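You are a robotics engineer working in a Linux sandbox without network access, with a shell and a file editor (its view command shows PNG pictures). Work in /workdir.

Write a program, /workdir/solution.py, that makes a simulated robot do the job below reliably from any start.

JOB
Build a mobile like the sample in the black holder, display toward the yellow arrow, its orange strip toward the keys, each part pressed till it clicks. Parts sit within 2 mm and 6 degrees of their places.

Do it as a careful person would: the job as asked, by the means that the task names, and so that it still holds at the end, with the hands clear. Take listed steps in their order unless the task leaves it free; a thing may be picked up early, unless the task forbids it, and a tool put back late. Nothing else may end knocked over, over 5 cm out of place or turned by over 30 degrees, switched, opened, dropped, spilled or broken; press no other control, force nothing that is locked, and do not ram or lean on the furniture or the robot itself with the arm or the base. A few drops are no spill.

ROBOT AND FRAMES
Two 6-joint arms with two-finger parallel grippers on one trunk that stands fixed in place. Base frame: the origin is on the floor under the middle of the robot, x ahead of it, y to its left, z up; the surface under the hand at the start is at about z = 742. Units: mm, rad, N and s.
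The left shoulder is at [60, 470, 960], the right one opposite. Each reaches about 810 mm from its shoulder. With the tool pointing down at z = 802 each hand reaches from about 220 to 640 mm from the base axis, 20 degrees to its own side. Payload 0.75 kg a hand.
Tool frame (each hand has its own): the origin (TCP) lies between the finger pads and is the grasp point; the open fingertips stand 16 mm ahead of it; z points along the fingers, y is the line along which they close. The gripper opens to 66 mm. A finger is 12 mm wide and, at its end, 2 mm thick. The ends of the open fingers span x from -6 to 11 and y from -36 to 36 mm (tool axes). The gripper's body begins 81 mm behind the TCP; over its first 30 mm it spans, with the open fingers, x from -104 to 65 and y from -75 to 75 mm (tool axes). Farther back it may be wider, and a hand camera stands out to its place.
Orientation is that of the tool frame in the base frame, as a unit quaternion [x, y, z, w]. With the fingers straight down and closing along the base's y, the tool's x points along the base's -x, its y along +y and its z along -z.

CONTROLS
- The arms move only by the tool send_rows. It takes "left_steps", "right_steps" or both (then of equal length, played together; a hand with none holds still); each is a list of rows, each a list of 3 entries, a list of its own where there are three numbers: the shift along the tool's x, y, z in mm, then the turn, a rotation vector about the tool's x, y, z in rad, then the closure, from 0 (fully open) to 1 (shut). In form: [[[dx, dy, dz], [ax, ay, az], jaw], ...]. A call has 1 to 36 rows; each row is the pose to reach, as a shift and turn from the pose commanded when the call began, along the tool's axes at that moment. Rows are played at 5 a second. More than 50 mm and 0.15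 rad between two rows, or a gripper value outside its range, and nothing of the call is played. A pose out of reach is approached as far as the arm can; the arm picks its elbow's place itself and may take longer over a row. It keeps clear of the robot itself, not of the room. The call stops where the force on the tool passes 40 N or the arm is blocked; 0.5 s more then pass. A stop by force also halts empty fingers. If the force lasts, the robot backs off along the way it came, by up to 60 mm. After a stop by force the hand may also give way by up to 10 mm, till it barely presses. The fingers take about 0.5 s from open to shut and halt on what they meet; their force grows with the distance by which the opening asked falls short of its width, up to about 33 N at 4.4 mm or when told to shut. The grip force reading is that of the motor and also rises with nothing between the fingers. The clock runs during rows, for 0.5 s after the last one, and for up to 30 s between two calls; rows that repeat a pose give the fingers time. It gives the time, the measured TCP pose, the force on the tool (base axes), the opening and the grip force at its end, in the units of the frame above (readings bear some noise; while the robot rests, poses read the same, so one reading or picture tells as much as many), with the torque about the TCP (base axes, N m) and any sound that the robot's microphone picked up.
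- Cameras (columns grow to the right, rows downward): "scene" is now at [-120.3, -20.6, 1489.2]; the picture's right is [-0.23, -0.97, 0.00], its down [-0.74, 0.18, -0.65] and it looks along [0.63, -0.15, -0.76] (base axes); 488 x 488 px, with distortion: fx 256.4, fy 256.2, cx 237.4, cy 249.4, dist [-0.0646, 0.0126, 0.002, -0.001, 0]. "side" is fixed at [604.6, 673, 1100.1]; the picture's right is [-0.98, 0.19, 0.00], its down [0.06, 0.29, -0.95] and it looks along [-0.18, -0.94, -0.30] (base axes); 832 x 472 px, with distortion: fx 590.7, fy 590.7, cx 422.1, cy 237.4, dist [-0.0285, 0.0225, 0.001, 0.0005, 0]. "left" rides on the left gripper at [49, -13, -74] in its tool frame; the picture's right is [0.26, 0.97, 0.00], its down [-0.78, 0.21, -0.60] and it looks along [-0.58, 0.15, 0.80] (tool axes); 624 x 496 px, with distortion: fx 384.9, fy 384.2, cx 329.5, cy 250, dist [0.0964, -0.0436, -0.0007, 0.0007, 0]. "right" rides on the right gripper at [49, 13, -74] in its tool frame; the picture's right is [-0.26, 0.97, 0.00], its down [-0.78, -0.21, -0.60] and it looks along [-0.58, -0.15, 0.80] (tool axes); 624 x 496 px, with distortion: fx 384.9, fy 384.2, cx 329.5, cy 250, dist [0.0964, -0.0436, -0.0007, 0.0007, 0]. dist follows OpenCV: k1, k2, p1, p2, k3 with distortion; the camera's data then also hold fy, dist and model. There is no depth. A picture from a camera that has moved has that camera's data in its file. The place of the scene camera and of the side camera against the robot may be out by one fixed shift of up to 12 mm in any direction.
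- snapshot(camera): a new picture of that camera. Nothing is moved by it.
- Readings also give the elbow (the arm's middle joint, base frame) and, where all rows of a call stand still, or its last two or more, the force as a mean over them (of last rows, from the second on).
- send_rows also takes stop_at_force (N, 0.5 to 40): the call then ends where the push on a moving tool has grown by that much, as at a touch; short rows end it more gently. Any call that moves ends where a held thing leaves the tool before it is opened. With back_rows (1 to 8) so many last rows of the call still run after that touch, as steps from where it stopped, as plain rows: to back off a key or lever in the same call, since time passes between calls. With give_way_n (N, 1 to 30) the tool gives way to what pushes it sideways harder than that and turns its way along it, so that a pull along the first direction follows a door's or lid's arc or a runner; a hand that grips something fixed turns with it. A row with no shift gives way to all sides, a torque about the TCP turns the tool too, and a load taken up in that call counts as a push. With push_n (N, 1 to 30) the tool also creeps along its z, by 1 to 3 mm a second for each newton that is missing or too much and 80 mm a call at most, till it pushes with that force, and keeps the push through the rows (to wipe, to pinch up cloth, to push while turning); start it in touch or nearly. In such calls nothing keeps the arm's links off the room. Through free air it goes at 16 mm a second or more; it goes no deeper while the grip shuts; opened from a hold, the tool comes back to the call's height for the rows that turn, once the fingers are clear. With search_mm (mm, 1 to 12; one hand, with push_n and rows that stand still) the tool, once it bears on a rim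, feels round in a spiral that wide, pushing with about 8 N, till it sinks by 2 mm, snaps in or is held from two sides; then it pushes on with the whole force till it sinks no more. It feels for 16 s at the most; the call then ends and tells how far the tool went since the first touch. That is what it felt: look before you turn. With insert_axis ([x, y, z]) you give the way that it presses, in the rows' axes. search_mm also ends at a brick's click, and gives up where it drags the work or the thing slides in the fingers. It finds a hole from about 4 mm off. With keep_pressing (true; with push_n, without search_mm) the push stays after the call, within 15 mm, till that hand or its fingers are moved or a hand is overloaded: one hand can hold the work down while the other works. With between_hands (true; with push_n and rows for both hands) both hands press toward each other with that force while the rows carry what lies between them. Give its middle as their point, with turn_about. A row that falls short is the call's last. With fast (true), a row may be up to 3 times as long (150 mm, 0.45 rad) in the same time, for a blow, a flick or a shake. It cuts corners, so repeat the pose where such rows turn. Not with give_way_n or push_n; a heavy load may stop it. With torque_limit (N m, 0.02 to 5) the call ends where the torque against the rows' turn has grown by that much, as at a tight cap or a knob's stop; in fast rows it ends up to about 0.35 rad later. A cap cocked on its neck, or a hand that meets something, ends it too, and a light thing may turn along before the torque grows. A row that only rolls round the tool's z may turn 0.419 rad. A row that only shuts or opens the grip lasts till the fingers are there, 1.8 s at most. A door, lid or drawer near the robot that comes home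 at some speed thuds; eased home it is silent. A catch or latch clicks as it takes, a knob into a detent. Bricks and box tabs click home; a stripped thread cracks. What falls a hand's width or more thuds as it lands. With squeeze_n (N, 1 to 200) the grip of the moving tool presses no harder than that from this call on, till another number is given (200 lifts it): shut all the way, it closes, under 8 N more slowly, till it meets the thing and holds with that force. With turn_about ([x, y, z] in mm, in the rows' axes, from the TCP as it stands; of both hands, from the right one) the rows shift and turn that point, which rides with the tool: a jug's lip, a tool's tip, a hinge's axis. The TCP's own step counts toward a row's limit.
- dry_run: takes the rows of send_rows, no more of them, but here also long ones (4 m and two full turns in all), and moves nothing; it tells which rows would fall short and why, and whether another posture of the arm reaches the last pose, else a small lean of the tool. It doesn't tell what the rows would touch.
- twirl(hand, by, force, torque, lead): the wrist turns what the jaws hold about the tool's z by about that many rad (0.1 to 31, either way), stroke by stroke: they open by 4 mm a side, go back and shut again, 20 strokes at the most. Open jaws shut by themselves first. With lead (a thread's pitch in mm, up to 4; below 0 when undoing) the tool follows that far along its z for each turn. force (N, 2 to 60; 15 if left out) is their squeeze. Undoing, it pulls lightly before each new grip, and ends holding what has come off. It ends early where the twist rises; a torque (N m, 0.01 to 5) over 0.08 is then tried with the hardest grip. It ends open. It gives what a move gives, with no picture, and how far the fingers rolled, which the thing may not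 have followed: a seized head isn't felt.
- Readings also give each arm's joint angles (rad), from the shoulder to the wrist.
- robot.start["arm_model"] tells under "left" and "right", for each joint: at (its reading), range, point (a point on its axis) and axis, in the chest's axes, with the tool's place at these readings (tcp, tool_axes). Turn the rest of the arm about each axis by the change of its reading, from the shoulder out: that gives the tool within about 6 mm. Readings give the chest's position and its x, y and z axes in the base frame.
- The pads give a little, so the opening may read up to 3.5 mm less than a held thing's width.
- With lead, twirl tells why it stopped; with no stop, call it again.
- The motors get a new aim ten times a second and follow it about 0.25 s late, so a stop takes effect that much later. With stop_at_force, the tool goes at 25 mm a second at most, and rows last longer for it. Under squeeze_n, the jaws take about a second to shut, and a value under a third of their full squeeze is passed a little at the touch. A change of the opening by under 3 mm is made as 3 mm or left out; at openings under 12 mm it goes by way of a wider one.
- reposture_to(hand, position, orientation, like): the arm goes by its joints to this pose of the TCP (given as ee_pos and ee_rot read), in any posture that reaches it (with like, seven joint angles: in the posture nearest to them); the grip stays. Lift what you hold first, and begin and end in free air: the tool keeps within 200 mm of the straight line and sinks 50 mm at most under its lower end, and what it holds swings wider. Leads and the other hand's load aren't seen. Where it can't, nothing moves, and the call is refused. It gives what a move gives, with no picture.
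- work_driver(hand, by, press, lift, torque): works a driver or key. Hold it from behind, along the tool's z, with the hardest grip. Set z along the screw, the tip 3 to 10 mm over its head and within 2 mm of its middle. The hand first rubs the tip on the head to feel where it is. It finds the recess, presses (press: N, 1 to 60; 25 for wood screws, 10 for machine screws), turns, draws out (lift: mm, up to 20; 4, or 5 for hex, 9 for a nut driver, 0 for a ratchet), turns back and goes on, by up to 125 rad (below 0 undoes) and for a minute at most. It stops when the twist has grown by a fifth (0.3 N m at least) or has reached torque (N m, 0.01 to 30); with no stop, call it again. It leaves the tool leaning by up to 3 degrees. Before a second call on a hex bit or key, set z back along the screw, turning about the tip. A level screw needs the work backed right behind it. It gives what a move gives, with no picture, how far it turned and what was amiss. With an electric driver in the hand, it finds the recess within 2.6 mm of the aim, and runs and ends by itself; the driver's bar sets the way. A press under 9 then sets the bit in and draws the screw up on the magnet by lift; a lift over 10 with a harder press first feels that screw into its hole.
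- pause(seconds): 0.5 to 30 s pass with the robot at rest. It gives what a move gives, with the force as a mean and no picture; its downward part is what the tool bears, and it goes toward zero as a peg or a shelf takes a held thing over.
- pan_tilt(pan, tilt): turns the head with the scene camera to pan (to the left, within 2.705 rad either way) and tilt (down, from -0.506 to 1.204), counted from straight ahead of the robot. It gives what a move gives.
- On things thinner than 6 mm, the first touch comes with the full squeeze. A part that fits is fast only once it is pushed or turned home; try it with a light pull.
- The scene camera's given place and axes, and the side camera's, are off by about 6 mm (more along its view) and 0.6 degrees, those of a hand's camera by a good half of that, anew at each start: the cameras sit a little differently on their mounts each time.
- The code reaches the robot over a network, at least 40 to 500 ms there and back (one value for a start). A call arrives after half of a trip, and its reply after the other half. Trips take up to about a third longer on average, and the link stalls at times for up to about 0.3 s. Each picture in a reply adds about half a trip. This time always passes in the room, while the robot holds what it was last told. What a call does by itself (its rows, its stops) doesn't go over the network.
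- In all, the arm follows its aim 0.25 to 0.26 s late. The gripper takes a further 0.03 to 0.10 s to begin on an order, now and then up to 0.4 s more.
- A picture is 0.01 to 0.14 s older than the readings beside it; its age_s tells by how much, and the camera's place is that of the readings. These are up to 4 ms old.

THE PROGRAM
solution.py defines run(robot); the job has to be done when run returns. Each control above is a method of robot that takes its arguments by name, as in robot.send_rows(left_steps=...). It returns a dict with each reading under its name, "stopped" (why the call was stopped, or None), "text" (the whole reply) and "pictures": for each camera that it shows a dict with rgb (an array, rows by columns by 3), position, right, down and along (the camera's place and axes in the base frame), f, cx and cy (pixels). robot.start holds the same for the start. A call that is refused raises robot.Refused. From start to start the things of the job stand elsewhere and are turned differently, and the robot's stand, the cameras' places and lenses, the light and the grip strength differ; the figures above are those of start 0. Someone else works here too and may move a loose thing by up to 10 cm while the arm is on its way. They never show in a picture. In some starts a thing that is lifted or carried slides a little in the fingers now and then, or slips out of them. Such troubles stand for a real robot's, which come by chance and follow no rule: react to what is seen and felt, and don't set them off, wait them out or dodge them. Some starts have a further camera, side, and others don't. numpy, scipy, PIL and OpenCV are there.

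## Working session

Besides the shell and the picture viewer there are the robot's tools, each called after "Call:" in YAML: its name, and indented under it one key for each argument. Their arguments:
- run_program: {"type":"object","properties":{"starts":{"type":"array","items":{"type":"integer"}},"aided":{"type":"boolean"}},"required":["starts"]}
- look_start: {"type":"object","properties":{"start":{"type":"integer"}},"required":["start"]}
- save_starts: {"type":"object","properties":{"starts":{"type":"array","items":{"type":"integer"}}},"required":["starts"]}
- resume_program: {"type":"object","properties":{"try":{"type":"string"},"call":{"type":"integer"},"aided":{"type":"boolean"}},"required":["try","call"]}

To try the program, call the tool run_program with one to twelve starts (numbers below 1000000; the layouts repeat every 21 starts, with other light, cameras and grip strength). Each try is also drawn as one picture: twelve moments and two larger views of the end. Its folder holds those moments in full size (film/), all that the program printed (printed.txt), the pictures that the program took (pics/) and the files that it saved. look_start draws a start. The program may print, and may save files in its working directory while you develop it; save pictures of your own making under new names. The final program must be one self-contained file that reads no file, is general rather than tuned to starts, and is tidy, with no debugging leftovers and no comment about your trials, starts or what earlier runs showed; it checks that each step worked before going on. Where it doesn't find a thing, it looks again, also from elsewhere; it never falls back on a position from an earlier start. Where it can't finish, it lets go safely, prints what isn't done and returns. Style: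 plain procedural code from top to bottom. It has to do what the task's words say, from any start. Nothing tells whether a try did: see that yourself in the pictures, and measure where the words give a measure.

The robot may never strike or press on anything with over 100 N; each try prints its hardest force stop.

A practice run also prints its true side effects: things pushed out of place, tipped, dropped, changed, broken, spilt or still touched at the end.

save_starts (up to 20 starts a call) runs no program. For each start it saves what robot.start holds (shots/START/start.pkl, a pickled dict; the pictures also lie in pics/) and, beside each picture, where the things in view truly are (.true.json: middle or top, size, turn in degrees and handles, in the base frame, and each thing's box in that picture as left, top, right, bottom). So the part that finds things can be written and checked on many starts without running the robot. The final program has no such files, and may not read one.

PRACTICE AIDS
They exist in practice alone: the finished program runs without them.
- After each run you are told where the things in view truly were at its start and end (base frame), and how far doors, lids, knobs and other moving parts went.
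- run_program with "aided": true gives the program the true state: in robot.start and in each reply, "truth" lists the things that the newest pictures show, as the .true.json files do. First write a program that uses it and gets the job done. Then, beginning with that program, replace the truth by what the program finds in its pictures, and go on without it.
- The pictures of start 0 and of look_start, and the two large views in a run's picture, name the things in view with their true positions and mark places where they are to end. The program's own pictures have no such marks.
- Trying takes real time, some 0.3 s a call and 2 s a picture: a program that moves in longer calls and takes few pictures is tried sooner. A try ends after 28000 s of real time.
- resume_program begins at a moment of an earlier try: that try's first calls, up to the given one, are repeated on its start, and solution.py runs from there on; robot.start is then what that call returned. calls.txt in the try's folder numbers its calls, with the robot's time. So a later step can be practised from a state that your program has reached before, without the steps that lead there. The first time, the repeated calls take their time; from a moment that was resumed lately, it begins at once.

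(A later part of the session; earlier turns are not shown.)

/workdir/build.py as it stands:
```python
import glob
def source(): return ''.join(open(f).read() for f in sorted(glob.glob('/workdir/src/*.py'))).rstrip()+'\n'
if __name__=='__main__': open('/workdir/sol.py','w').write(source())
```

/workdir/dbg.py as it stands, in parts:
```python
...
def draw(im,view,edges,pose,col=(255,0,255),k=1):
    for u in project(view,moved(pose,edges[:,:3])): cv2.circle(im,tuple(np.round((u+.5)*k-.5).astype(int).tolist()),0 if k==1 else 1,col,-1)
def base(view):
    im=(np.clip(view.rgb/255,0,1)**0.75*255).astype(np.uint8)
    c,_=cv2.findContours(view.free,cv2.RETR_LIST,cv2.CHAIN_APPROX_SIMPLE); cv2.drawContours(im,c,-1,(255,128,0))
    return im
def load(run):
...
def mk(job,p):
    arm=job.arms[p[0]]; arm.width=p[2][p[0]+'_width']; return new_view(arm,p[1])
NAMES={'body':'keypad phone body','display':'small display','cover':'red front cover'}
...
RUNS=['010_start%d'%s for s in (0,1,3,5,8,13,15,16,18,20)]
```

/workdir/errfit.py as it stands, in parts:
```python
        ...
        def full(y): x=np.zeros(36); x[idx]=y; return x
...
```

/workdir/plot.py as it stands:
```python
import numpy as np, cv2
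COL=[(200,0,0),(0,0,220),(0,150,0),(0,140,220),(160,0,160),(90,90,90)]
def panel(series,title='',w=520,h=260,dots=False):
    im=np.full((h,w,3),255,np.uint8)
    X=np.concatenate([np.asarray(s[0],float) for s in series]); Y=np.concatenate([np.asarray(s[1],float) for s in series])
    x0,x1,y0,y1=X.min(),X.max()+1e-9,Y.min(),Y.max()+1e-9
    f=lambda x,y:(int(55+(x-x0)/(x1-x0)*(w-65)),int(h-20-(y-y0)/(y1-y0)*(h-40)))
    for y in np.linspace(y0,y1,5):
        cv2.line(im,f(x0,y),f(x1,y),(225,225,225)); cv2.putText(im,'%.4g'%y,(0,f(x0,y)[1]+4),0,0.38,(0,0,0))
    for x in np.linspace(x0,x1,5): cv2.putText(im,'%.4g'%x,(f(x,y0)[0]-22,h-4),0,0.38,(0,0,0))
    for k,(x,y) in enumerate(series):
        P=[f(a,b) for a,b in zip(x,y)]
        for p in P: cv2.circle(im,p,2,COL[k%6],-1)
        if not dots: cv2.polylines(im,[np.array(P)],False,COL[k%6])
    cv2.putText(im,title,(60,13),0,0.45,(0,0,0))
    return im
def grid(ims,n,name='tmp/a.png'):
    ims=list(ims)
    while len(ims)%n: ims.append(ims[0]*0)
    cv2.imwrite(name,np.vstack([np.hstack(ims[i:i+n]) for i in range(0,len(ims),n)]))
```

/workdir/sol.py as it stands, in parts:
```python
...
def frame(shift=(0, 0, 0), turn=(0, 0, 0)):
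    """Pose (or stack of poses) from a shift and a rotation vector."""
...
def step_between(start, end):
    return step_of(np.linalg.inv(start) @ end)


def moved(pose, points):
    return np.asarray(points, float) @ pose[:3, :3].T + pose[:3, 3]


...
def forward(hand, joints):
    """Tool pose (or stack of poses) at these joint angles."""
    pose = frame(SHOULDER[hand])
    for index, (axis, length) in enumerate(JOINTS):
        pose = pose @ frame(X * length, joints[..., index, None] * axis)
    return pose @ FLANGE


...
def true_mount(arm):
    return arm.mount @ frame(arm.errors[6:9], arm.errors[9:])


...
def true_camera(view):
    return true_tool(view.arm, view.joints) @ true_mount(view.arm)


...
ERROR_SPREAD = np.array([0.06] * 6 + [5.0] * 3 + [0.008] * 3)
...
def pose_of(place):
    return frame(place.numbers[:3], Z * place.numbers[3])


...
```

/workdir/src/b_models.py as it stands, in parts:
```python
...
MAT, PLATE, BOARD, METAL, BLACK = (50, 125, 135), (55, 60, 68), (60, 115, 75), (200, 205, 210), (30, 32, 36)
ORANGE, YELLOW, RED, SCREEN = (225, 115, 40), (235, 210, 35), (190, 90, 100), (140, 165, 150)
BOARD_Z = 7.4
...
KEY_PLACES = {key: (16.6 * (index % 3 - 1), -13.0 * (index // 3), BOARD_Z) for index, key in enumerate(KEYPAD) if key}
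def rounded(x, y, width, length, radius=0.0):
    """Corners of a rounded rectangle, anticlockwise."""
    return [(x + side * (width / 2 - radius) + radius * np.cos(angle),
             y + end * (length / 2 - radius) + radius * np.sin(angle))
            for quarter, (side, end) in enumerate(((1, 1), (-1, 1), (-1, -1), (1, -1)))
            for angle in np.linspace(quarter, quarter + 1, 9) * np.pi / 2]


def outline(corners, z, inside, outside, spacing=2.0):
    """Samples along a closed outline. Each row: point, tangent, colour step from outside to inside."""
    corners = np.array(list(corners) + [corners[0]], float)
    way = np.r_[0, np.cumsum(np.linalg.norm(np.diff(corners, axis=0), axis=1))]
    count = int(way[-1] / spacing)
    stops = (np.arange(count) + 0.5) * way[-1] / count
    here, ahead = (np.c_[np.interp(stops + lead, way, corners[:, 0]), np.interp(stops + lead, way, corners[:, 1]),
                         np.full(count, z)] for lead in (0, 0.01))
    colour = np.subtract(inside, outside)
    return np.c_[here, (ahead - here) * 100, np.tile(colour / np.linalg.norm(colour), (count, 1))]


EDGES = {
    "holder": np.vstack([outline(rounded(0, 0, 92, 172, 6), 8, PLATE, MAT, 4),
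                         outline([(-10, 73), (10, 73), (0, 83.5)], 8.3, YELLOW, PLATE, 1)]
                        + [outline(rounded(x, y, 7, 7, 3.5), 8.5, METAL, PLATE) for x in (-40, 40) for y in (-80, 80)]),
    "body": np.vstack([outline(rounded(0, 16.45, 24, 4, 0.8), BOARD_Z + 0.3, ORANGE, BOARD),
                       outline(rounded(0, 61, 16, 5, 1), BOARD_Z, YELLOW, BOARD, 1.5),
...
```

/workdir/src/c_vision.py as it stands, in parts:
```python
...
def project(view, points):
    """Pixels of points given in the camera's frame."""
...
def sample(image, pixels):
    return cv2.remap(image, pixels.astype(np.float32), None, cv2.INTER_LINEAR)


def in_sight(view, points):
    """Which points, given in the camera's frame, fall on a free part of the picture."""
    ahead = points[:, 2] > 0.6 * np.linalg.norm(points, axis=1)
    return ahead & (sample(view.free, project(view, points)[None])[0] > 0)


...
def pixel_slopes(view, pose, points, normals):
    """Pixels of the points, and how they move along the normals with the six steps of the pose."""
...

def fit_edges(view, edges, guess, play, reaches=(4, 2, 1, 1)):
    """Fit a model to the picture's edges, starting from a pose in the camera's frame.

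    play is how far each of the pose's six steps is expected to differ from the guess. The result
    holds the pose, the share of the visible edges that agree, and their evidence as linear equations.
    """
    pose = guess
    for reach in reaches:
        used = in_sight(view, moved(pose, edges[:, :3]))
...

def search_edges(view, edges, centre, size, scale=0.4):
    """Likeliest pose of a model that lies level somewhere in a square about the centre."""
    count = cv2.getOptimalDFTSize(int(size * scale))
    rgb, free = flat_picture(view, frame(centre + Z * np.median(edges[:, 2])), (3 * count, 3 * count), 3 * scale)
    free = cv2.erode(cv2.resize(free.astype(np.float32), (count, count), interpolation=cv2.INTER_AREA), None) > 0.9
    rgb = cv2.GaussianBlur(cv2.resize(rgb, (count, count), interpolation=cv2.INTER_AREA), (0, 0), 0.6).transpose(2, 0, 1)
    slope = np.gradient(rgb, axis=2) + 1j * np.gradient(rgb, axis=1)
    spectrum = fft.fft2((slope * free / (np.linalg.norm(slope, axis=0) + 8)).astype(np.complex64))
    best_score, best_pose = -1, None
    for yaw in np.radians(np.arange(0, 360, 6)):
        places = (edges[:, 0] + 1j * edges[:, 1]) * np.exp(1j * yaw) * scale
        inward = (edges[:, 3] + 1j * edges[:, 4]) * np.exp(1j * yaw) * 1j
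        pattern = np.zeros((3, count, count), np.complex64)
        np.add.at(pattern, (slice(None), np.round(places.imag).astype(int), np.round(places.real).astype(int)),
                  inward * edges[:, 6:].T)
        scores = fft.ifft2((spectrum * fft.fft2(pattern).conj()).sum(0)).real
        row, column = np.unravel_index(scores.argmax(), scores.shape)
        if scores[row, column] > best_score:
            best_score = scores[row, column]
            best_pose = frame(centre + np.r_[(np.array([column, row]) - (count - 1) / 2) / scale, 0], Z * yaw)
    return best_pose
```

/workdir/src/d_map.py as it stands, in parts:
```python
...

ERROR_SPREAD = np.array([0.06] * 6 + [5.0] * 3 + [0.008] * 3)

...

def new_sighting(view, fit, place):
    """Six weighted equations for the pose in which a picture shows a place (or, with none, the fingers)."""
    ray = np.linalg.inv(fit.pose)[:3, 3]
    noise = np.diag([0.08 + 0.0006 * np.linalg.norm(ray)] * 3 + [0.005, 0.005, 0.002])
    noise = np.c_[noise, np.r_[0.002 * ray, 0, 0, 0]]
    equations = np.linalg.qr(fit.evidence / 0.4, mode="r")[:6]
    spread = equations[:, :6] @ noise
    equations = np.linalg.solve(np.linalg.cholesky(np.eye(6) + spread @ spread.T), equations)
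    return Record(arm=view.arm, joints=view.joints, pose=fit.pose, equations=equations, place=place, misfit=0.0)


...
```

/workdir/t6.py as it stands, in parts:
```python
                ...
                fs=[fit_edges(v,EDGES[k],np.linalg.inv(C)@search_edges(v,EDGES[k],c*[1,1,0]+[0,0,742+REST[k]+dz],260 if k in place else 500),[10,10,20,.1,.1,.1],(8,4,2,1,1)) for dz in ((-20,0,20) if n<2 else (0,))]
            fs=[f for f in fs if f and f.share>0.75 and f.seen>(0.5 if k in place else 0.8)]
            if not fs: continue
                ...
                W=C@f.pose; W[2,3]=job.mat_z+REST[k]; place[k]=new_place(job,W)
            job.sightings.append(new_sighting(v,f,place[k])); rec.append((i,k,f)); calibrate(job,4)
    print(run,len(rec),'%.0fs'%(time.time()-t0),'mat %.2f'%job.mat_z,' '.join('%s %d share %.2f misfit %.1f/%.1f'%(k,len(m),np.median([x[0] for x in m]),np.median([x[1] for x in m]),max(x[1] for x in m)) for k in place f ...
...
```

View /workdir/tmp/a.png

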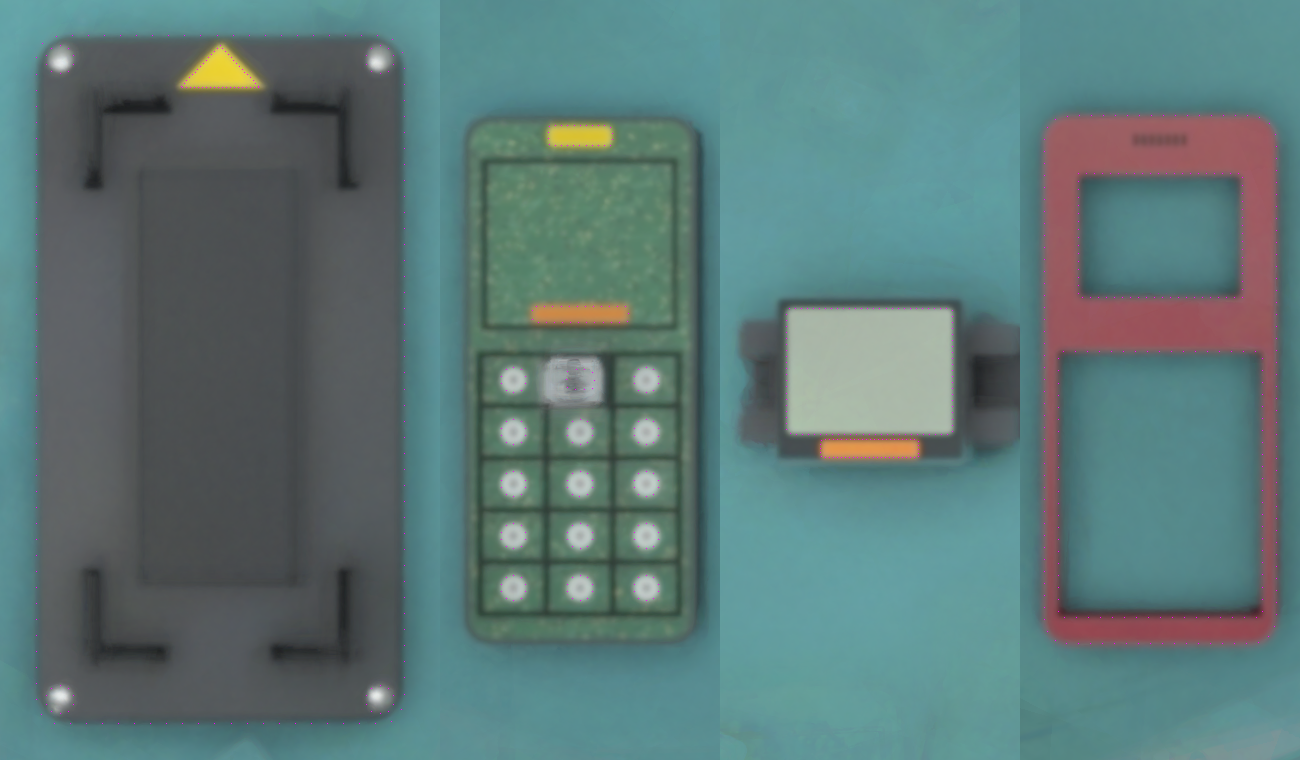

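```bash
cd /workdir && python - <<'E'
s=open('src/b_models.py').read()
old=s[s.index('def outline('):s.index('EDGES = {')]
s=s.replace(old,'''def outline(corners, z, inside, outside, spacing=2.0, wall=0.0):
    """Samples along a closed outline, a row each: point, tangent, colour step inward, wall.

    wall is the height of a side below the outline that has the inside's colour.
    """
    corners = np.array(list(corners) + [corners[0]], float)
    way = np.r_[0, np.cumsum(np.linalg.norm(np.diff(corners, axis=0), axis=1))]
    count = int(way[-1] / spacing)
    stops = (np.arange(count) + 0.5) * way[-1] / count
    here, ahead = (np.c_[np.interp(stops + lead, way, corners[:, 0]), np.interp(stops + lead, way, corners[:, 1]),
                         np.full(count, z)] for lead in (0, 0.01))
    colour = np.subtract(inside, outside)
    return np.c_[here, (ahead - here) * 100, np.tile(np.r_[colour / np.linalg.norm(colour), wall], (count, 1))]


''').replace("8, PLATE, MAT, 4)","8, PLATE, MAT, 4, wall=8)").replace("rounded(0, 0, 92, 172, 6)","rounded(0, 0, 91, 171, 6)").replace("[(-10, 73), (10, 73), (0, 83.5)]","[(-10.7, 73), (10.7, 73), (0, 84)]")
open('src/b_models.py','w').write(s)
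s=open('src/c_vision.py').read()
old=s[s.index('def fit_edges('):s.index('def search_edges')]
s=s.replace(old,'''def find_steps(view, pixels, along, colours, span):
    """Where the colour step lies across each edge sample, within span pixels, and whether it is clear."""
    inward = along[:, ::-1] * (1, -1)
    offsets = np.arange(-span - 1, span + 2)
    lines = pixels[:, None] + offsets[:, None] * inward[:, None]
    profile = sum(sample(view.rgb, lines + aside * along[:, None]) for aside in (-1, 0, 1)) / 3
    rise = np.gradient((profile * colours[:, None]).sum(2), axis=1)
    best = 1 + np.argmax((rise * np.exp(-0.5 * (offsets / span) ** 2))[:, 1:-1], axis=1)
    before, peak, after = (rise[np.arange(len(best)), best + side] for side in (-1, 0, 1))
    clear = (peak > 4) & (peak >= before) & (peak >= after)
    shift = offsets[best] + 0.5 * (after - before) / np.maximum(2 * peak - before - after, 1e-3)
    return pixels + (shift * clear)[:, None] * inward, inward, clear


def fit_edges(view, edges, guess, play, reaches=(4, 2, 1, 1), masked=True):
    """Fit a model to the picture's edges, starting from a pose in the camera's frame.

    play is how far each of the pose's six steps may differ from the guess. Bright areas look a little
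    too wide, which is fitted along. The result holds the pose, the share of the visible edges that
    agree, the share of all that do, and the evidence as linear equations.
    """
    pose, bloom = guess, 0.0
    for reach in reaches:
        used = in_sight(view, moved(pose, edges[:, :3])) if masked else np.ones(len(edges), bool)
        if used.sum() < 20:
            return None
        points, tangents, colours, walls = np.split(edges[used], (3, 6, 9), axis=1)
        facing = ((np.linalg.inv(pose)[:3, 3] - points) * np.cross(tangents, Z)).sum(1) > 0
        points = points - walls * facing[:, None] * Z
        pixels = project(view, moved(pose, points))
        along = project(view, moved(pose, points + 0.1 * tangents)) - pixels
        span = max(3, int(reach * view.focus[0] / np.linalg.norm(pose[:3, 3])))
        target, inward, clear = find_steps(view, pixels, along / np.linalg.norm(along, axis=1)[:, None], colours, span)
        brighter = np.sign(colours.sum(1))
        for tolerance in np.geomspace(span / 2, span / 5, 4):
            pixels, slopes = pixel_slopes(view, pose, points, inward)
            miss = ((target - pixels) * inward).sum(1) - bloom * brighter
            weight = clear / np.hypot(1, (miss / tolerance) ** 2)
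            evidence = np.vstack([np.c_[brighter, slopes, miss] * weight[:, None], np.r_[2, np.zeros(6), -2 * bloom]])
            expected = np.c_[np.zeros(6), np.eye(6), step_between(pose, guess)] / np.array(play)[:, None]
            system = np.vstack([evidence, expected])
            step = np.linalg.lstsq(system[:, :7], system[:, 7], rcond=None)[0]
            fitted, pose, bloom = pose, pose @ frame(step[1:4], step[4:]), bloom + step[0]
    agree = clear & (abs(miss) < 1.0)
    return Record(pose=fitted, evidence=np.linalg.qr(evidence, mode="r")[1:7, 1:], share=agree.mean(),
                  seen=agree.sum() / len(edges), miss=miss, used=used, agree=agree, clear=clear, bloom=bloom)


''').replace("inward * edges[:, 6:].T","inward * edges[:, 6:9].T")
open('src/c_vision.py','w').write(s)
s=open('src/d_map.py').read()
s=s.replace('''np.linalg.qr(fit.evidence / 0.4, mode="r")[:6]''','fit.evidence / 0.4').replace("0.002 * ray","0.004 * ray")
open('src/d_map.py','w').write(s)
E
cat > t8.py <<'E'
# per-side residuals of the models, poses refitted
from dbg import *
from collections import defaultdict
acc=defaultdict(list); bl=defaultdict(list)
for run in RUNS:
    L,job0,P,T=load(run); job,place,rec=pickle.load(open(f'runs/{run}/fit.pkl','rb'))
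    for (i,k,f),s in zip(rec,job.sightings):
        if s.misfit>12 or np.linalg.norm(f.pose[:3,3])>380: continue
        v=mk(job,P[i]); E=EDGES[k]
        f=fit_edges(v,E,f.pose,[5,5,10,.03,.03,.03],(2,1,1)); d=np.linalg.norm(f.pose[:3,3]); bl[k].append((f.bloom,f.share))
        g=np.r_[0,np.cumsum((np.abs(np.diff(E[:,[2,6,7,8]],axis=0)).sum(1)>0)|(np.linalg.norm(np.diff(E[:,:2],axis=0),axis=1)>4.5))]
        eye=np.linalg.inv(f.pose)[:3,3]
        for e,gi,m,c in zip(E[f.used],g[f.used],f.miss,f.clear):
            n=np.cross(e[3:6],Z); side=int(np.round(np.arctan2(n[1],n[0])/np.pi*2))%4
            u=(eye-e[:3])@n/(eye[2]-e[2])
            acc[k,gi,side].append((-m*d/385 if c else np.nan,u))
for k in bl: print(k,np.mean(bl[k],0),np.std(bl[k],0))
for k in EDGES:
  for gi in sorted({a[1] for a in acc if a[0]==k})[:7 if k!='body' else 5]:
    o=[]
    for side in range(4):
        A=np.array(acc[k,gi,side]).reshape(-1,2)
        if len(A)==0: continue
        ok=abs(A[:,0])<2.5
        md=lambda m:np.median(A[ok&m,0]) if (ok&m).sum()>5 else np.nan
        o.append('%s %5.2f %5.2f %5.2f (%.2f)'%('+x +y -x -y'.split()[side],md(A[:,1]<-.15),md(abs(A[:,1])<.15),md(A[:,1]>.15),ok.mean()))
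    print(k,gi,' | '.join(o))
E
python t8.py
```

```text
body [-0.07  0.97] [0.06 0.03]
cover [-0.1   0.96] [0.1  0.04]
holder [-0.02  0.82] [0.16 0.05]
display [0.26 0.97] [0.04 0.03]
holder 0 +x  0.04  0.04  0.05 (0.96) | +y  0.10  0.51  0.11 (0.96) | -x -0.01  0.10  0.05 (0.93) | -y -0.09 -0.07  0.00 (0.82)
holder 1 +x  0.15  0.01  0.05 (0.97) | -x  0.08  0.11  0.15 (0.96) | -y  0.11  0.30  0.43 (0.89)
holder 2 +x -0.40 -0.79 -0.62 (0.65) | +y -0.17 -0.48 -0.27 (0.80) | -x -0.69 -1.23   nan (0.68) | -y -0.56 -1.01 -1.21 (0.55)
holder 3 +x -1.07 -0.74 -0.52 (0.83) | +y -0.81 -0.68   nan (0.67) | -x -1.27 -1.29 -1.09 (0.64) | -y   nan -0.91 -0.31 (0.84)
holder 4 +x -0.84 -0.19 -1.44 (0.48) | +y -0.21 -0.02 -0.09 (0.86) | -x  0.00 -0.22 -0.33 (0.88) | -y -0.74 -0.60 -1.41 (0.46)
holder 5 +x -1.15 -1.29 -1.36 (0.49) | +y -0.83 -0.57   nan (0.66) | -x -0.40 -0.36 -0.17 (0.88) | -y   nan -0.87 -0.30 (0.80)
body 0 +x -0.06  0.02  0.13 (0.99) | +y  0.21  0.27  0.33 (0.75) | -x -0.08 -0.07  0.09 (0.98) | -y  0.08  0.12  0.16 (0.95)
body 1 +x -0.01 -0.03 -0.00 (0.89) | +y  0.15  0.14  0.12 (0.96) | -x  0.03 -0.03 -0.01 (1.00) | -y  0.20  0.22  0.19 (0.86)
body 2 +x -0.20 -0.22 -0.14 (0.91) | +y -0.14 -0.16 -0.11 (0.95) | -x -0.19 -0.24 -0.18 (0.92) | -y -0.04 -0.15 -0.12 (0.94)
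body 3 +x -0.06 -0.09 -0.11 (0.99) | +y -0.09 -0.12 -0.11 (1.00) | -x -0.05 -0.06 -0.07 (1.00) | -y -0.00 -0.06 -0.05 (1.00)
body 4 +x -0.03 -0.05 -0.02 (1.00) | +y -0.08 -0.08 -0.05 (1.00) | -x -0.09 -0.14 -0.15 (1.00) | -y -0.02 -0.06 -0.04 (1.00)
display 0 +x  0.02  0.03  0.03 (0.97) | +y  0.02  0.04  0.03 (0.99) | -x  0.03  0.02  0.02 (0.99) | -y -0.03 -0.08 -0.05 (0.93)
display 1 +x  0.14  0.09  0.10 (0.94) | +y -0.03 -0.02 -0.04 (0.99) | -x  0.14  0.09  0.06 (1.00) | -y -0.01  0.07  0.01 (0.98)
cover 0 +x  0.05 -0.00 -0.02 (0.98) | +y  0.10 -0.02 -0.16 (0.96) | -x  0.03  0.02 -0.03 (0.95) | -y  0.14  0.13  0.09 (0.90)
cover 1 +x  0.00  0.19  0.12 (0.98) | +y  0.23  0.21  0.25 (0.97) | -x  0.06  0.17  0.13 (0.98) | -y -0.11 -0.03 -0.07 (0.92)
cover 2 +x -0.09 -0.07 -0.07 (0.93) | +y -0.17 -0.08  0.02 (0.96) | -x -0.11 -0.11 -0.05 (0.96) | -y  0.04  0.08  0.09 (0.99)
```

```bash
cd /workdir && python - <<'E'
s=open('src/b_models.py').read()
old=s[s.index('EDGES = {'):]
s=s.replace(old,'''EDGES = {
    "holder": np.vstack([outline(rounded(0, 0, 91, 171, 6), 8, PLATE, MAT, 3.5, wall=8),
                         outline([(-11, 72.8), (11, 72.8), (0, 84)], 8.3, YELLOW, PLATE, 1)]),
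    "body": np.vstack([outline(rounded(0, 16.5, 24, 4.4, 0.8), BOARD_Z + 0.3, ORANGE, BOARD),
                       outline(rounded(0, 61, 16, 5.3, 1), BOARD_Z, YELLOW, BOARD, 1.5),
                       outline(rounded(0, 0, 6.6, 4.7, 1.5), 14, BLACK, METAL)]
                      + [outline(rounded(x, y, 6.3, 6.3, 3.15), z, METAL, BOARD) for x, y, z in KEY_PLACES.values()]),
    "display": np.vstack([outline(rounded(0, 2.25, 41.5, 31.5, 1.2), 4, SCREEN, BLACK, 1.5),
                          outline(rounded(0, -17.2, 24.7, 4.5, 0.8), 4, ORANGE, BLACK, 1)]),
    "cover": np.vstack([outline(rounded(0, 0, 58, 132, 6), 5, RED, SHADE, 3),
                        outline(rounded(0, -26.1, 51.3, 66.7), 5, SHADE, RED, 3),
                        outline(rounded(0, 35.95, 40.8, 31), 5, SHADE, RED)]),
}


''').replace("ORANGE, YELLOW, RED, SCREEN = (225, 115, 40), (235, 210, 35), (190, 90, 100), (140, 165, 150)","ORANGE, YELLOW, RED, SCREEN, SHADE = (225, 115, 40), (235, 210, 35), (190, 90, 100), (140, 165, 150), (50, 80, 85)")
open('src/b_models.py','w').write(s)
E
sed -i 's/f.share>0.75 and f.seen>(0.5 if k in place else 0.8)/f.share>0.83 and f.seen>(0.5 if k in place else 0.8)/' t6.py
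python build.py; (python t6.py 0 > tmp/o0 2>&1 & python t6.py 1 > tmp/o1 2>&1; wait); cat tmp/o0 tmp/o1
```

```text
010_start0 43 13s mat 740.07 holder 11 share 0.93 misfit 4.9/8.6 body 13 share 1.00 misfit 1.9/3.0 cover 16 share 0.98 misfit 2.7/3.8 display 3 share 0.99 misfit 1.8/1.9
     body [ 1.77 -0.21] -0.37     display [ 0.71 -1.64] -1.06
010_start3 34 14s mat 741.52 holder 11 share 0.97 misfit 3.5/6.5 display 10 share 0.98 misfit 1.5/17.2 body 12 share 0.99 misfit 1.3/1.9 cover 1 share 0.98 misfit 0.6/0.6
     display [-2.06  1.24] -0.19     body [-0.84  0.61] 0.51
010_start8 30 13s mat 742.05 holder 10 share 0.96 misfit 2.1/5.8 display 6 share 0.98 misfit 1.1/15.6 body 11 share 0.99 misfit 0.9/2.3 cover 3 share 0.88 misfit 2.3/2.4
     display [1.46 3.4 ] 0.09     body [1.64 2.71] 0.78
010_start15 40 15s mat 741.25 holder 12 share 0.95 misfit 4.0/9.3 display 9 share 0.97 misfit 1.6/2.9 cover 6 share 0.97 misfit 1.3/2.7 body 13 share 0.99 misfit 1.0/1.8
     display [4.22 0.65] 0.13     cover [4.87 0.06] -0.31     body [5.35 0.46] 0.00
010_start18 44 13s mat 743.48 body 12 share 0.99 misfit 1.4/2.5 display 16 share 0.98 misfit 1.5/1.9 holder 13 share 0.97 misfit 4.4/8.7 cover 3 share 0.97 misfit 2.2/2.3
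     body [ 4.99 -0.04] -0.09     display [ 5.5  -1.22] 0.10
010_start1 42 16s mat 743.15 display 15 share 0.98 misfit 1.6/15.9 cover 5 share 0.96 misfit 1.4/2.2 holder 16 share 0.96 misfit 3.3/9.8 body 6 share 1.00 misfit 1.7/2.2
     display [2.21 0.04] -0.19     body [2.97 1.17] 0.26
010_start5 27 10s mat 741.97 body 11 share 1.00 misfit 0.9/1.7 display 4 share 0.97 misfit 1.8/2.1 cover 5 share 0.95 misfit 1.3/1.7 holder 7 share 0.92 misfit 3.4/7.5
     body [0.67 0.56] 0.46     display [ 0.71 -0.12] -0.06
010_start13 43 17s mat 742.87 cover 14 share 0.95 misfit 1.2/1.7 display 11 share 0.97 misfit 1.2/2.2 holder 10 share 0.91 misfit 8.0/11.3 body 8 share 0.99 misfit 1.2/1.5
     display [ 6.34 -0.34] 0.36     body [6.21 0.27] 0.24
010_start16 28 19s mat 743.17 holder 9 share 0.92 misfit 2.8/7.2 display 6 share 0.96 misfit 2.0/2.9 body 11 share 0.99 misfit 0.9/1.5 cover 2 share 0.90 misfit 1.1/1.4
     display [ 0.58 -0.21] 0.13     body [-0.19  0.15] 0.28     cover [0.33 0.19] -0.36
010_start20 36 12s mat 741.81 holder 10 share 0.93 misfit 4.6/7.8 body 16 share 0.99 misfit 1.0/1.8 cover 7 share 0.97 misfit 1.5/2.9 display 3 share 0.97 misfit 1.6/23.6
     body [-0.09  3.72] 0.97     display [-1.16  5.19] 0.15
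```

```bash
cd /workdir && cat > t9.py <<'E'
from dbg import *
from scipy.optimize import least_squares
def solve(job,place,rec,T,extra,skip=(),truthw=0):
    S=[(s,r[1]) for s,r in zip(job.sightings,rec) if s.misfit<13 and r[1] not in skip]
    kinds=list(place); arms=list(job.arms.values())
    x0=np.r_[np.concatenate([np.r_[a.errors,np.zeros(8)] for a in arms]),np.concatenate([place[k].numbers for k in kinds]),np.zeros(len(kinds))]
    sp=np.r_[ERROR_SPREAD,[0.01 if 'f' in extra else 1e-6],[0.05 if 'flex' in extra else 1e-6]*3,[5 if 'sh' in extra else 1e-4]*3,0.1 if 'play' in extra else 1e-6]
    D=[]
    for a in arms:
        s=[(o,k) for o,k in S if o.arm is a]
        D.append((np.array([o.joints for o,k in s]),np.array([o.pose for o,k in s]),np.array([o.equations for o,k in s]),np.array([kinds.index(k) for o,k in s])))
    def res(x,raw=False):
        N=x[40:40+4*len(kinds)].reshape(-1,4); sc=x[40+4*len(kinds):]; out=[]; st=[]
        for i,a in enumerate(arms):
            e=x[20*i:20*i+20]; q,P,Eq,ki=D[i]
            qq=q+e[:6]; tool=forward(a.hand,q)
            qq[:,1]+=e[13]*(0.62*np.cos(q[:,1])+0.38*np.cos(q[:,1]+q[:,2])); qq[:,2]+=e[14]*np.cos(q[:,1]+q[:,2]); qq[:,4]+=e[15]*(tool[:,0,2]*np.cos(q[:,0])+tool[:,1,2]*np.sin(q[:,0]))
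            C=frame(e[16:19])@forward(a.hand,qq)@a.mount@frame(e[6:9],e[9:12])
            P=P.copy(); P[:,2,3]*=1+e[12]; P[:,:3,3]*=1+sc[ki,None]
            d=step_between(C@P,frame(N[ki,:3],N[ki,3:]*Z)); st.append(d)
            out.append((Eq[...,:6]@d[...,None])[...,0]-Eq[...,6])
        if raw: return np.vstack(out),np.vstack(st),np.concatenate([d[3] for d in D])
        o=[np.vstack(out).ravel(),x[:20]/sp,x[20:40]/sp,(N[:,2]-742-[place[k].height for k in kinds])/0.15,sc/(0.01 if 'sc' in extra else 1e-6)]
        for k,n in zip(kinds,N):
            if NAMES.get(k) in T: o.append(truthw*(n[:2]-T[NAMES[k]]['centre'][:2])/0.3)
        return np.concatenate(o)
    o=least_squares(res,x0,x_scale='jac',max_nfev=12); x=o.x
    N=x[40:40+4*len(kinds)].reshape(-1,4); r,st,ki=res(x,True)
    print('  %-14s cost %4.0f'%(extra,2*o.cost),'body err',N[kinds.index('body'),:2]-T[NAMES['body']]['centre'][:2],{k[0]:round(float(np.sqrt((r[ki==i]**2).sum(1).mean())),1) for i,k in enumerate(kinds) if (ki==i).any()},
      *(['f%%',x[[12,32]]*100] if 'f ' in extra else []),*(['flex',x[13:16]*1e3,x[33:36]*1e3] if 'flex' in extra else []),*(['sh',x[16:19],x[36:39]] if 'sh' in extra else []),*(['sc',{k[0]:round(float(v*100),2) for k,v in zip(kinds,x[40+4*len(kinds):])}] if 'sc' in extra else []))
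    return r,st,ki,kinds
if __name__=='__main__':
  for run in ('010_start13','010_start15','010_start18','010_start20'):
    L,job0,P,T=load(run); job,place,rec=pickle.load(open(f'runs/{run}/fit.pkl','rb'))
    print(run)
    r,st,ki,kinds=solve(job,place,rec,T,'')
    print('     holder steps',st[ki==kinds.index('holder')].std(0)*[1,1,1,1e3,1e3,1e3],'body',st[ki==kinds.index('body')].std(0)*[1,1,1,1e3,1e3,1e3])
    for ex in ('','f ','flex','sh','sc'): solve(job,place,rec,T,ex,skip=('holder',))
E
python t9.py
```

```text
010_start13
                 cost  598 body err [6.45 0.69] {'c': 1.6, 'd': 1.6, 'h': 7.0, 'b': 1.4}
     holder steps [ 1.9   1.25  2.36  8.95 26.42  1.81] body [0.2  0.21 0.27 1.23 2.4  0.81]
                 cost   58 body err [ 6.15 -0.04] {'c': 1.2, 'd': 1.4, 'b': 1.2}
  f              cost   58 body err [6.18 0.02] {'c': 1.2, 'd': 1.4, 'b': 1.2} f%% [0.24 0.18]
  flex           cost   55 body err [ 6.25 -0.23] {'c': 1.1, 'd': 1.5, 'b': 1.1} flex [-3.17 -2.92  0.53] [ 2.05 -3.17 -0.12]
  sh             cost   57 body err [6.2 0.1] {'c': 1.1, 'd': 1.4, 'b': 1.2} sh [-0.26 -0.06 -1.01] [ 0.26  0.06 -0.57]
  sc             cost   51 body err [ 6.24 -0.14] {'c': 1.1, 'd': 1.3, 'b': 1.2} sc {'c': -0.13, 'd': 0.38, 'h': -0.0, 'b': 0.1}
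010_start15
                 cost  350 body err [4.84 0.7 ] {'h': 4.7, 'd': 1.9, 'c': 1.9, 'b': 1.4}
     holder steps [ 0.72  1.03  1.32 21.33  8.53  3.62] body [0.26 0.23 0.52 3.3  3.05 0.7 ]
                 cost   56 body err [5.69 0.01] {'d': 1.8, 'c': 1.2, 'b': 1.1}
  f              cost   56 body err [5.7  0.02] {'d': 1.8, 'c': 1.2, 'b': 1.1} f%% [0.14 0.34]
  flex           cost   45 body err [5.64 0.38] {'d': 1.7, 'c': 1.1, 'b': 0.9} flex [11.96 -5.73 -1.64] [ -3.71 -19.03   2.13]
  sh             cost   52 body err [ 5.69 -0.12] {'d': 1.8, 'c': 1.2, 'b': 1.0} sh [-0.03 -0.63  0.17] [ 0.03  0.63 -1.53]
  sc             cost   45 body err [6.1  0.11] {'d': 1.4, 'c': 1.2, 'b': 1.1} sc {'h': -0.0, 'd': 0.63, 'c': 0.26, 'b': 0.19}
010_start18
                 cost  370 body err [5.3  0.31] {'b': 1.8, 'd': 1.7, 'h': 4.5, 'c': 2.2}
     holder steps [ 0.35  0.96  1.82 18.23  8.77  3.05] body [0.23 0.31 0.45 3.59 1.78 0.93]
                 cost   76 body err [ 5.1 -0.9] {'b': 1.4, 'd': 1.6, 'c': 1.7}
  f              cost   76 body err [ 5.1 -0.9] {'b': 1.4, 'd': 1.6, 'c': 1.7} f%% [0.01 0.03]
  flex           cost   66 body err [ 5.5  -1.43] {'b': 1.2, 'd': 1.5, 'c': 1.5} flex [ -5.22 -12.43  -0.19] [ 3.62 26.12  4.74]
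  sh             cost   73 body err [ 4.88 -0.52] {'b': 1.3, 'd': 1.5, 'c': 1.9} sh [-0.16  0.06 -2.35] [ 0.16 -0.06 -0.22]
  sc             cost   70 body err [ 5.26 -0.84] {'b': 1.3, 'd': 1.5, 'c': 1.7} sc {'b': -0.25, 'd': 0.21, 'h': -0.0, 'c': -0.0}
010_start20
                 cost  323 body err [-0.16  4.  ] {'h': 5.0, 'b': 1.3, 'c': 2.0, 'd': 1.4}
     holder steps [ 0.44  0.7   0.95 20.18 12.1   3.32] body [0.29 0.21 0.44 2.64 1.82 0.76]
                 cost   49 body err [0.   2.92] {'b': 1.0, 'c': 1.8, 'd': 1.7}
  f              cost   49 body err [-0.02  2.9 ] {'b': 1.0, 'c': 1.8, 'd': 1.7} f%% [ 0.01 -0.19]
  flex           cost   42 body err [-0.78  3.25] {'b': 0.8, 'c': 1.7, 'd': 1.6} flex [ 7.52  5.43 -0.66] [11.36 -2.64  1.45]
  sh             cost   47 body err [-0.25  3.75] {'b': 1.0, 'c': 1.7, 'd': 1.7} sh [ 0.05  1.27 -0.02] [-0.06 -1.27 -1.13]
  sc             cost   45 body err [0.31 2.75] {'b': 1.0, 'c': 1.7, 'd': 1.3} sc {'h': -0.0, 'b': 0.17, 'c': 0.22, 'd': 0.67}
```

```bash
cd /workdir && cat > t3.py <<'E'
from dbg import *
L,job0,P,T=load('010_start13'); job,place,rec=pickle.load(open('runs/010_start13/fit.pkl','rb'))
ims=[]
for (i,k,f),s in [(r,s) for r,s in zip(rec,job.sightings) if r[1]=='holder'][1:9:2]:
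    v=mk(job,P[i]); G=np.linalg.inv(true_camera(v))@pose_of(place[k])
    im=cv2.resize((np.clip(P[i][1]['rgb']/255,0,1)**.6*255).astype(np.uint8),None,fx=2.4,fy=2.4,interpolation=cv2.INTER_CUBIC)
    E=EDGES[k]; draw(im,v,E,G,k=2.4); E2=E.copy(); E2[:,2]-=E2[:,9]; draw(im,v,E2,G,(0,255,0),k=2.4)
    u=project(v,G[:3,3])*2.4
    ims.append(cv2.getRectSubPix(im,(620,500),tuple(u))[...,::-1]); print(s.misfit,step_between(G,f.pose))
grid(ims,2)
E
python t3.py
```

```text
11.260652235794925 [-2.75 -2.6   8.27  0.02  0.04  0.  ]
2.761486265755464 [-0.76  1.14  0.82  0.   -0.01 -0.  ]
9.207966017680375 [-0.47 -0.89  7.15 -0.02  0.04  0.  ]
5.35643163498577 [-0.81  1.44  5.07 -0.01 -0.01 -0.  ]
```

View /workdir/tmp/a.png

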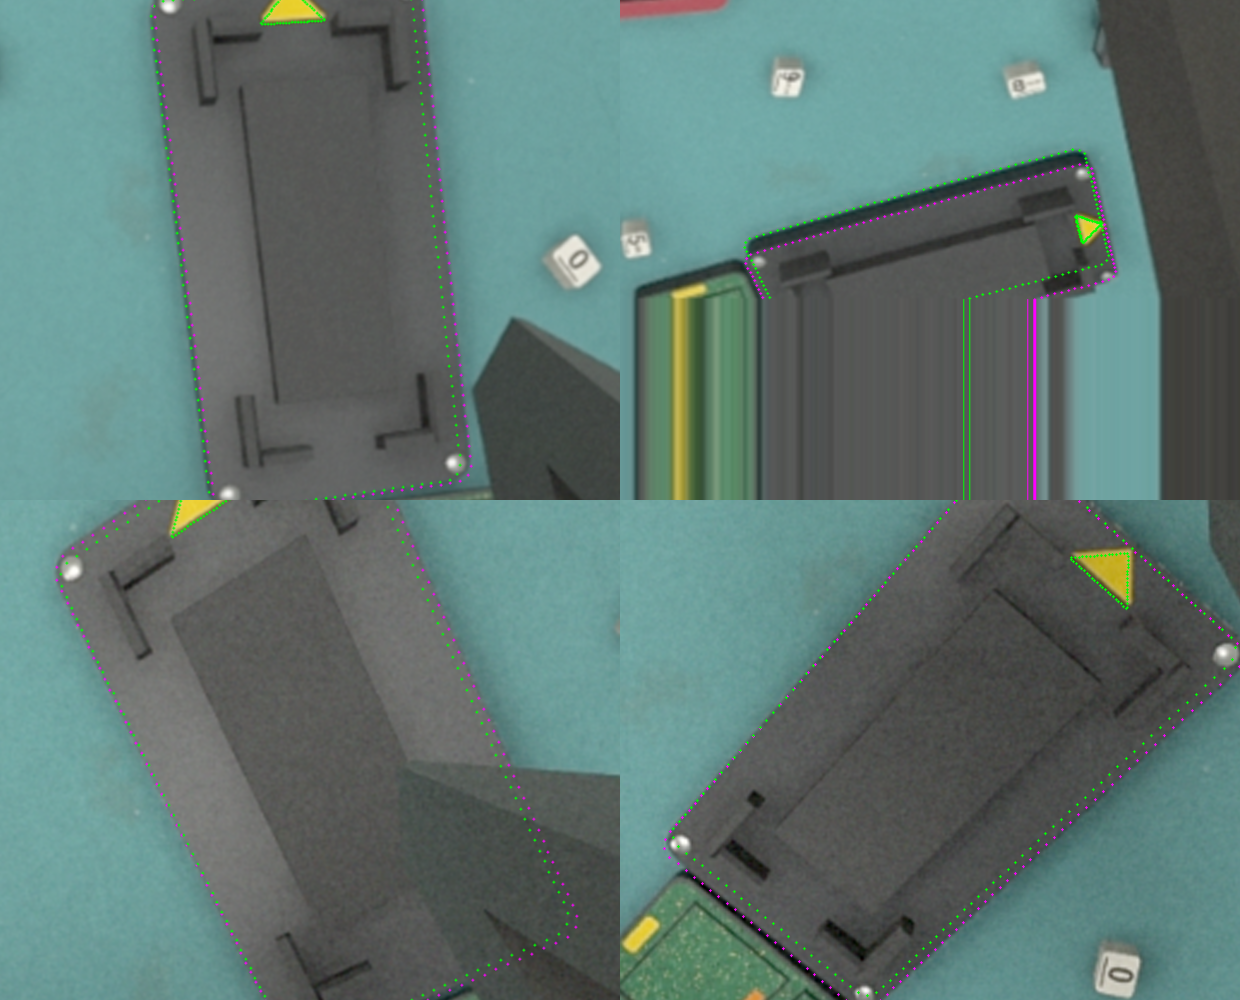

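```bash
cd /workdir && python - <<'E'
s=open('src/d_map.py').read()
s=s.replace("def new_sighting(view, fit, place):","def new_sighting(view, fit, kind, place):").replace("fit.evidence / 0.4","fit.evidence / PIXEL_NOISE[kind]")
s=s.replace("ERROR_SPREAD = ",'PIXEL_NOISE = {"holder": 1.8, "body": 0.4, "display": 0.7, "cover": 0.7, "cap": 0.4, "fingers": 0.8}\nERROR_SPREAD = ')
open('src/d_map.py','w').write(s)
E
sed -i 's/new_sighting(v,f,place\[k\])/new_sighting(v,f,k,place[k])/' t6.py
python build.py; (python t6.py 0 > tmp/o0 2>&1 & python t6.py 1 > tmp/o1 2>&1; wait); cat tmp/o0 tmp/o1 | grep -v '^ ' | cut -c1-170
cat > t10.py <<'E'
from dbg import *
from scipy.optimize import least_squares
def model(m,w):
    A=np.array([m[0],m[4],m[1]]); B=np.array([m[2],m[4],m[3]]); rows=[]
    for side in (1,-1):
        for a,b,n in ((A+np.array([m[5],m[6],-1])*35,A,24),(A,B,10),(B,B+np.array([m[7],0,-1])*35,24)):
            a,b=[(p+Y*w/2)*(1,side,1) for p in (a,b)]
            if side==1: a,b=b,a
            t=np.linspace(0.08,0.92,n)[:,None]; d=(b-a)/np.linalg.norm(b-a)
            rows.append(np.c_[a+(b-a)*t,np.tile(np.r_[d,-np.array([.3,.68,.68]),0],(n,1))])
    return np.vstack(rows)
m=np.array([8.4,15.3,-2,14.9,0.2,0.23,0.4,-0.15])
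V=[]; ims=[]
for run in RUNS:
    L,job0,P,T=load(run); job,place,rec=pickle.load(open(f'runs/{run}/fit.pkl','rb'))
    for h in ('left','right'):
        best=None
        for p in [p for p in P if p[0]==h][:6]:
            v=mk(job,p); E=model(m,v.arm.width); G=np.linalg.inv(true_mount(v.arm))
            f=fit_edges(v,E,G,[3,3,3,.01,.01,.01],(4,2,1,1),masked=False)
            px=project(v,moved(f.pose,E[:,:3])); al=project(v,moved(f.pose,E[:,:3]+.1*E[:,3:6]))-px
            tg,inw,cl=sol.find_steps(v,px,al/np.linalg.norm(al,axis=1)[:,None],E[:,6:9],3)
            if best is None or cl.sum()>best[3].sum(): best=(v,tg,inw,cl,G,f)
        V.append(best)
def res(x):
    o=[]
    for i,(v,tg,inw,cl,G,f) in enumerate(V):
        d=x[8+6*i:14+6*i]; E=model(x[:8],v.arm.width)
        o+= [((project(v,moved(G@frame(d[:3],d[3:]),E[:,:3]))-tg)*inw).sum(1)[cl]/0.5,d/[.6,.6,1,.004,.004,.004]]
    return np.concatenate(o)
o=least_squares(res,np.r_[m,np.zeros(6*len(V))],loss='soft_l1',x_scale='jac',max_nfev=15); x=o.x
np.set_printoptions(precision=3); print(x[:8],'rms px',o.fun.std()*.5); np.set_printoptions(precision=2)
D=x[8:].reshape(-1,6)*[1,1,1,1e3,1e3,1e3]; print('left',D[::2].mean(0),D[::2].std(0),'\nright',D[1::2].mean(0),D[1::2].std(0))
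print('mount errors sd',np.std([v[0].arm.errors for v in V],0)*([57.3]*6+[1]*3+[57.3]*3))
for i in (0,1):
    v=V[i][0]; im=cv2.resize(base(v),None,fx=2,fy=2); d=x[8+6*i:14+6*i]; draw(im,v,model(x[:8],v.arm.width),V[i][4]@frame(d[:3],d[3:]),k=2); ims.append(im[200:640,:,::-1])
grid(ims,1)
E
python t10.py
```

```text
010_start0 41 12s mat 740.08 holder 10 share 0.94 misfit 2.4/3.1 body 13 share 1.00 misfit 2.0/3.0 display 2 share 0.84 misfit 298.2/570.6 cover 16 share 0.98 misfit 2.2/
010_start3 33 12s mat 741.36 holder 10 share 0.96 misfit 2.4/3.3 display 10 share 0.98 misfit 1.2/11.8 body 12 share 0.99 misfit 1.3/1.6 cover 1 share 0.98 misfit 0.5/0.5
010_start8 29 13s mat 742.35 holder 10 share 0.96 misfit 1.1/3.3 display 6 share 0.98 misfit 0.9/12.7 body 11 share 0.99 misfit 0.9/1.8 cover 2 share 0.93 misfit 1.6/1.8
010_start15 40 12s mat 741.39 holder 12 share 0.96 misfit 2.1/3.4 display 9 share 0.97 misfit 1.2/2.4 cover 6 share 0.98 misfit 1.1/1.8 body 13 share 0.99 misfit 0.9/1.7
010_start18 43 16s mat 742.87 body 12 share 0.99 misfit 1.4/2.4 display 15 share 0.97 misfit 1.1/1.6 holder 13 share 0.97 misfit 2.3/3.2 cover 3 share 0.98 misfit 1.6/1.7
010_start1 41 12s mat 742.35 display 14 share 0.98 misfit 1.2/10.7 cover 5 share 0.97 misfit 1.1/1.9 holder 16 share 0.96 misfit 2.0/4.2 body 6 share 1.00 misfit 1.6/2.1
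010_start5 25 8s mat 741.84 body 11 share 1.00 misfit 0.8/1.3 display 4 share 0.97 misfit 1.3/1.7 cover 4 share 0.96 misfit 1.2/1.5 holder 6 share 0.94 misfit 1.4/2.6
010_start13 43 15s mat 742.87 cover 14 share 0.95 misfit 1.0/1.6 display 11 share 0.97 misfit 0.9/1.8 holder 10 share 0.91 misfit 4.6/6.6 body 8 share 0.99 misfit 1.2/1.5
010_start16 29 14s mat 742.87 holder 10 share 0.91 misfit 1.7/3.0 display 6 share 0.96 misfit 1.6/2.4 body 11 share 0.99 misfit 0.8/1.3 cover 2 share 0.91 misfit 0.9/1.2
010_start20 37 13s mat 742.03 holder 11 share 0.92 misfit 2.0/3.0 body 16 share 0.99 misfit 1.0/1.9 cover 7 share 0.97 misfit 1.4/2.4 display 3 share 0.97 misfit 1.3/15.5
[ 8.324 16.928 -2.251 19.779 -0.447  0.231  0.417 -0.156] rms px 1.4951430022429943
left [-0.51 -0.26  3.54 -1.52  0.19 -0.93] [ 1.22  0.81  3.46 10.3   4.83 13.2 ] 
right [ 1.54  0.06  0.83  3.47 -0.46  0.01] [2.86 1.31 1.23 9.6  3.   6.73]
mount errors sd [0.79 0.24 0.37 1.89 0.82 2.34 2.24 1.45 3.86 0.17 0.14 0.12]
```

View /workdir/tmp/a.png

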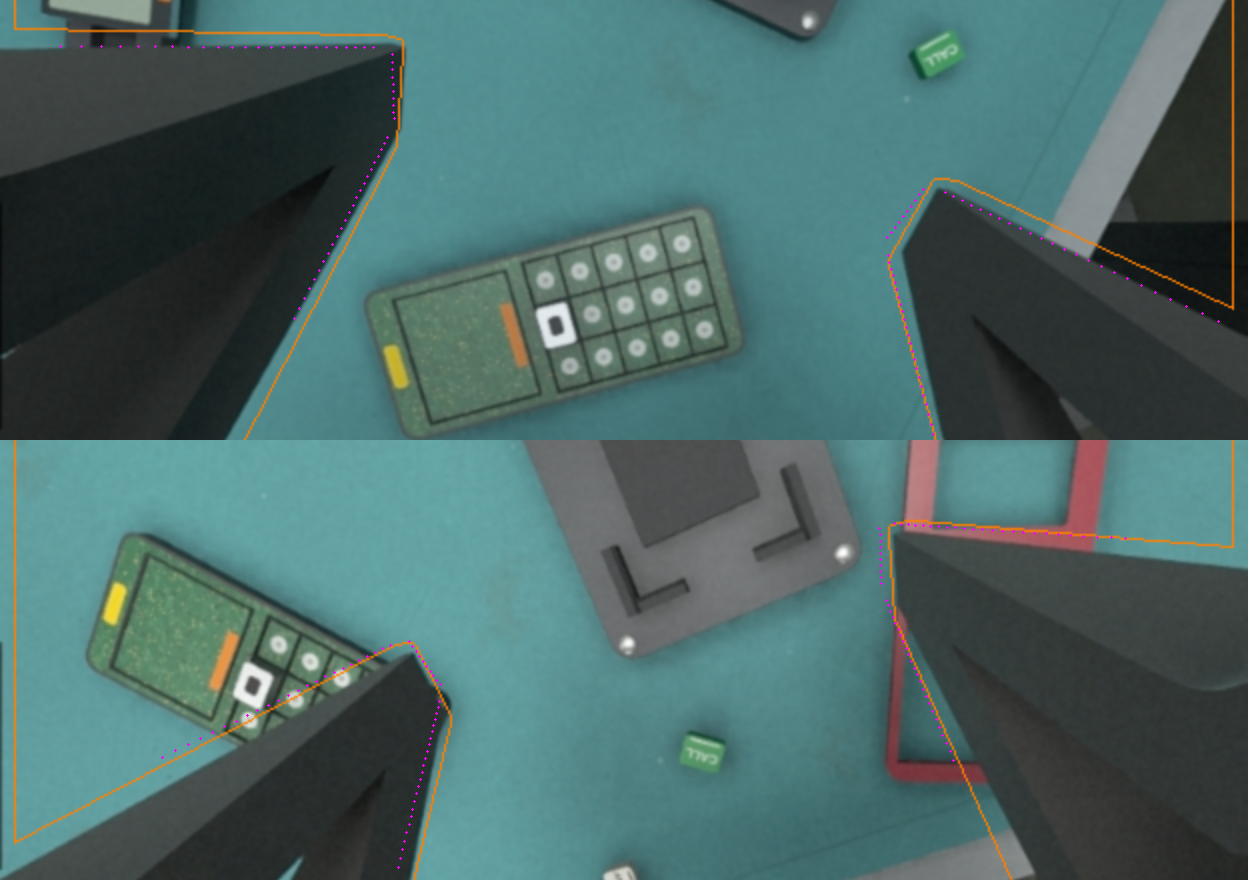

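```bash
cd /workdir && sed -i 's/if side==1: a,b=b,a/if side==-1: a,b=b,a/' t10.py && python t10.py
```

```text
[ 8.431 15.947 -2.09  16.075  0.137  0.253  0.253 -0.169] rms px 0.43015192248038725
left [ -0.05  -0.47   0.74 -26.6   -1.35  -8.93] [0.22 0.35 0.63 4.95 4.42 3.8 ] 
right [ 0.05  0.67  0.4  27.4  -3.   10.22] [0.37 0.39 0.97 6.43 4.77 3.47]
mount errors sd [0.79 0.24 0.37 1.89 0.82 2.34 2.24 1.45 3.86 0.17 0.14 0.12]
```

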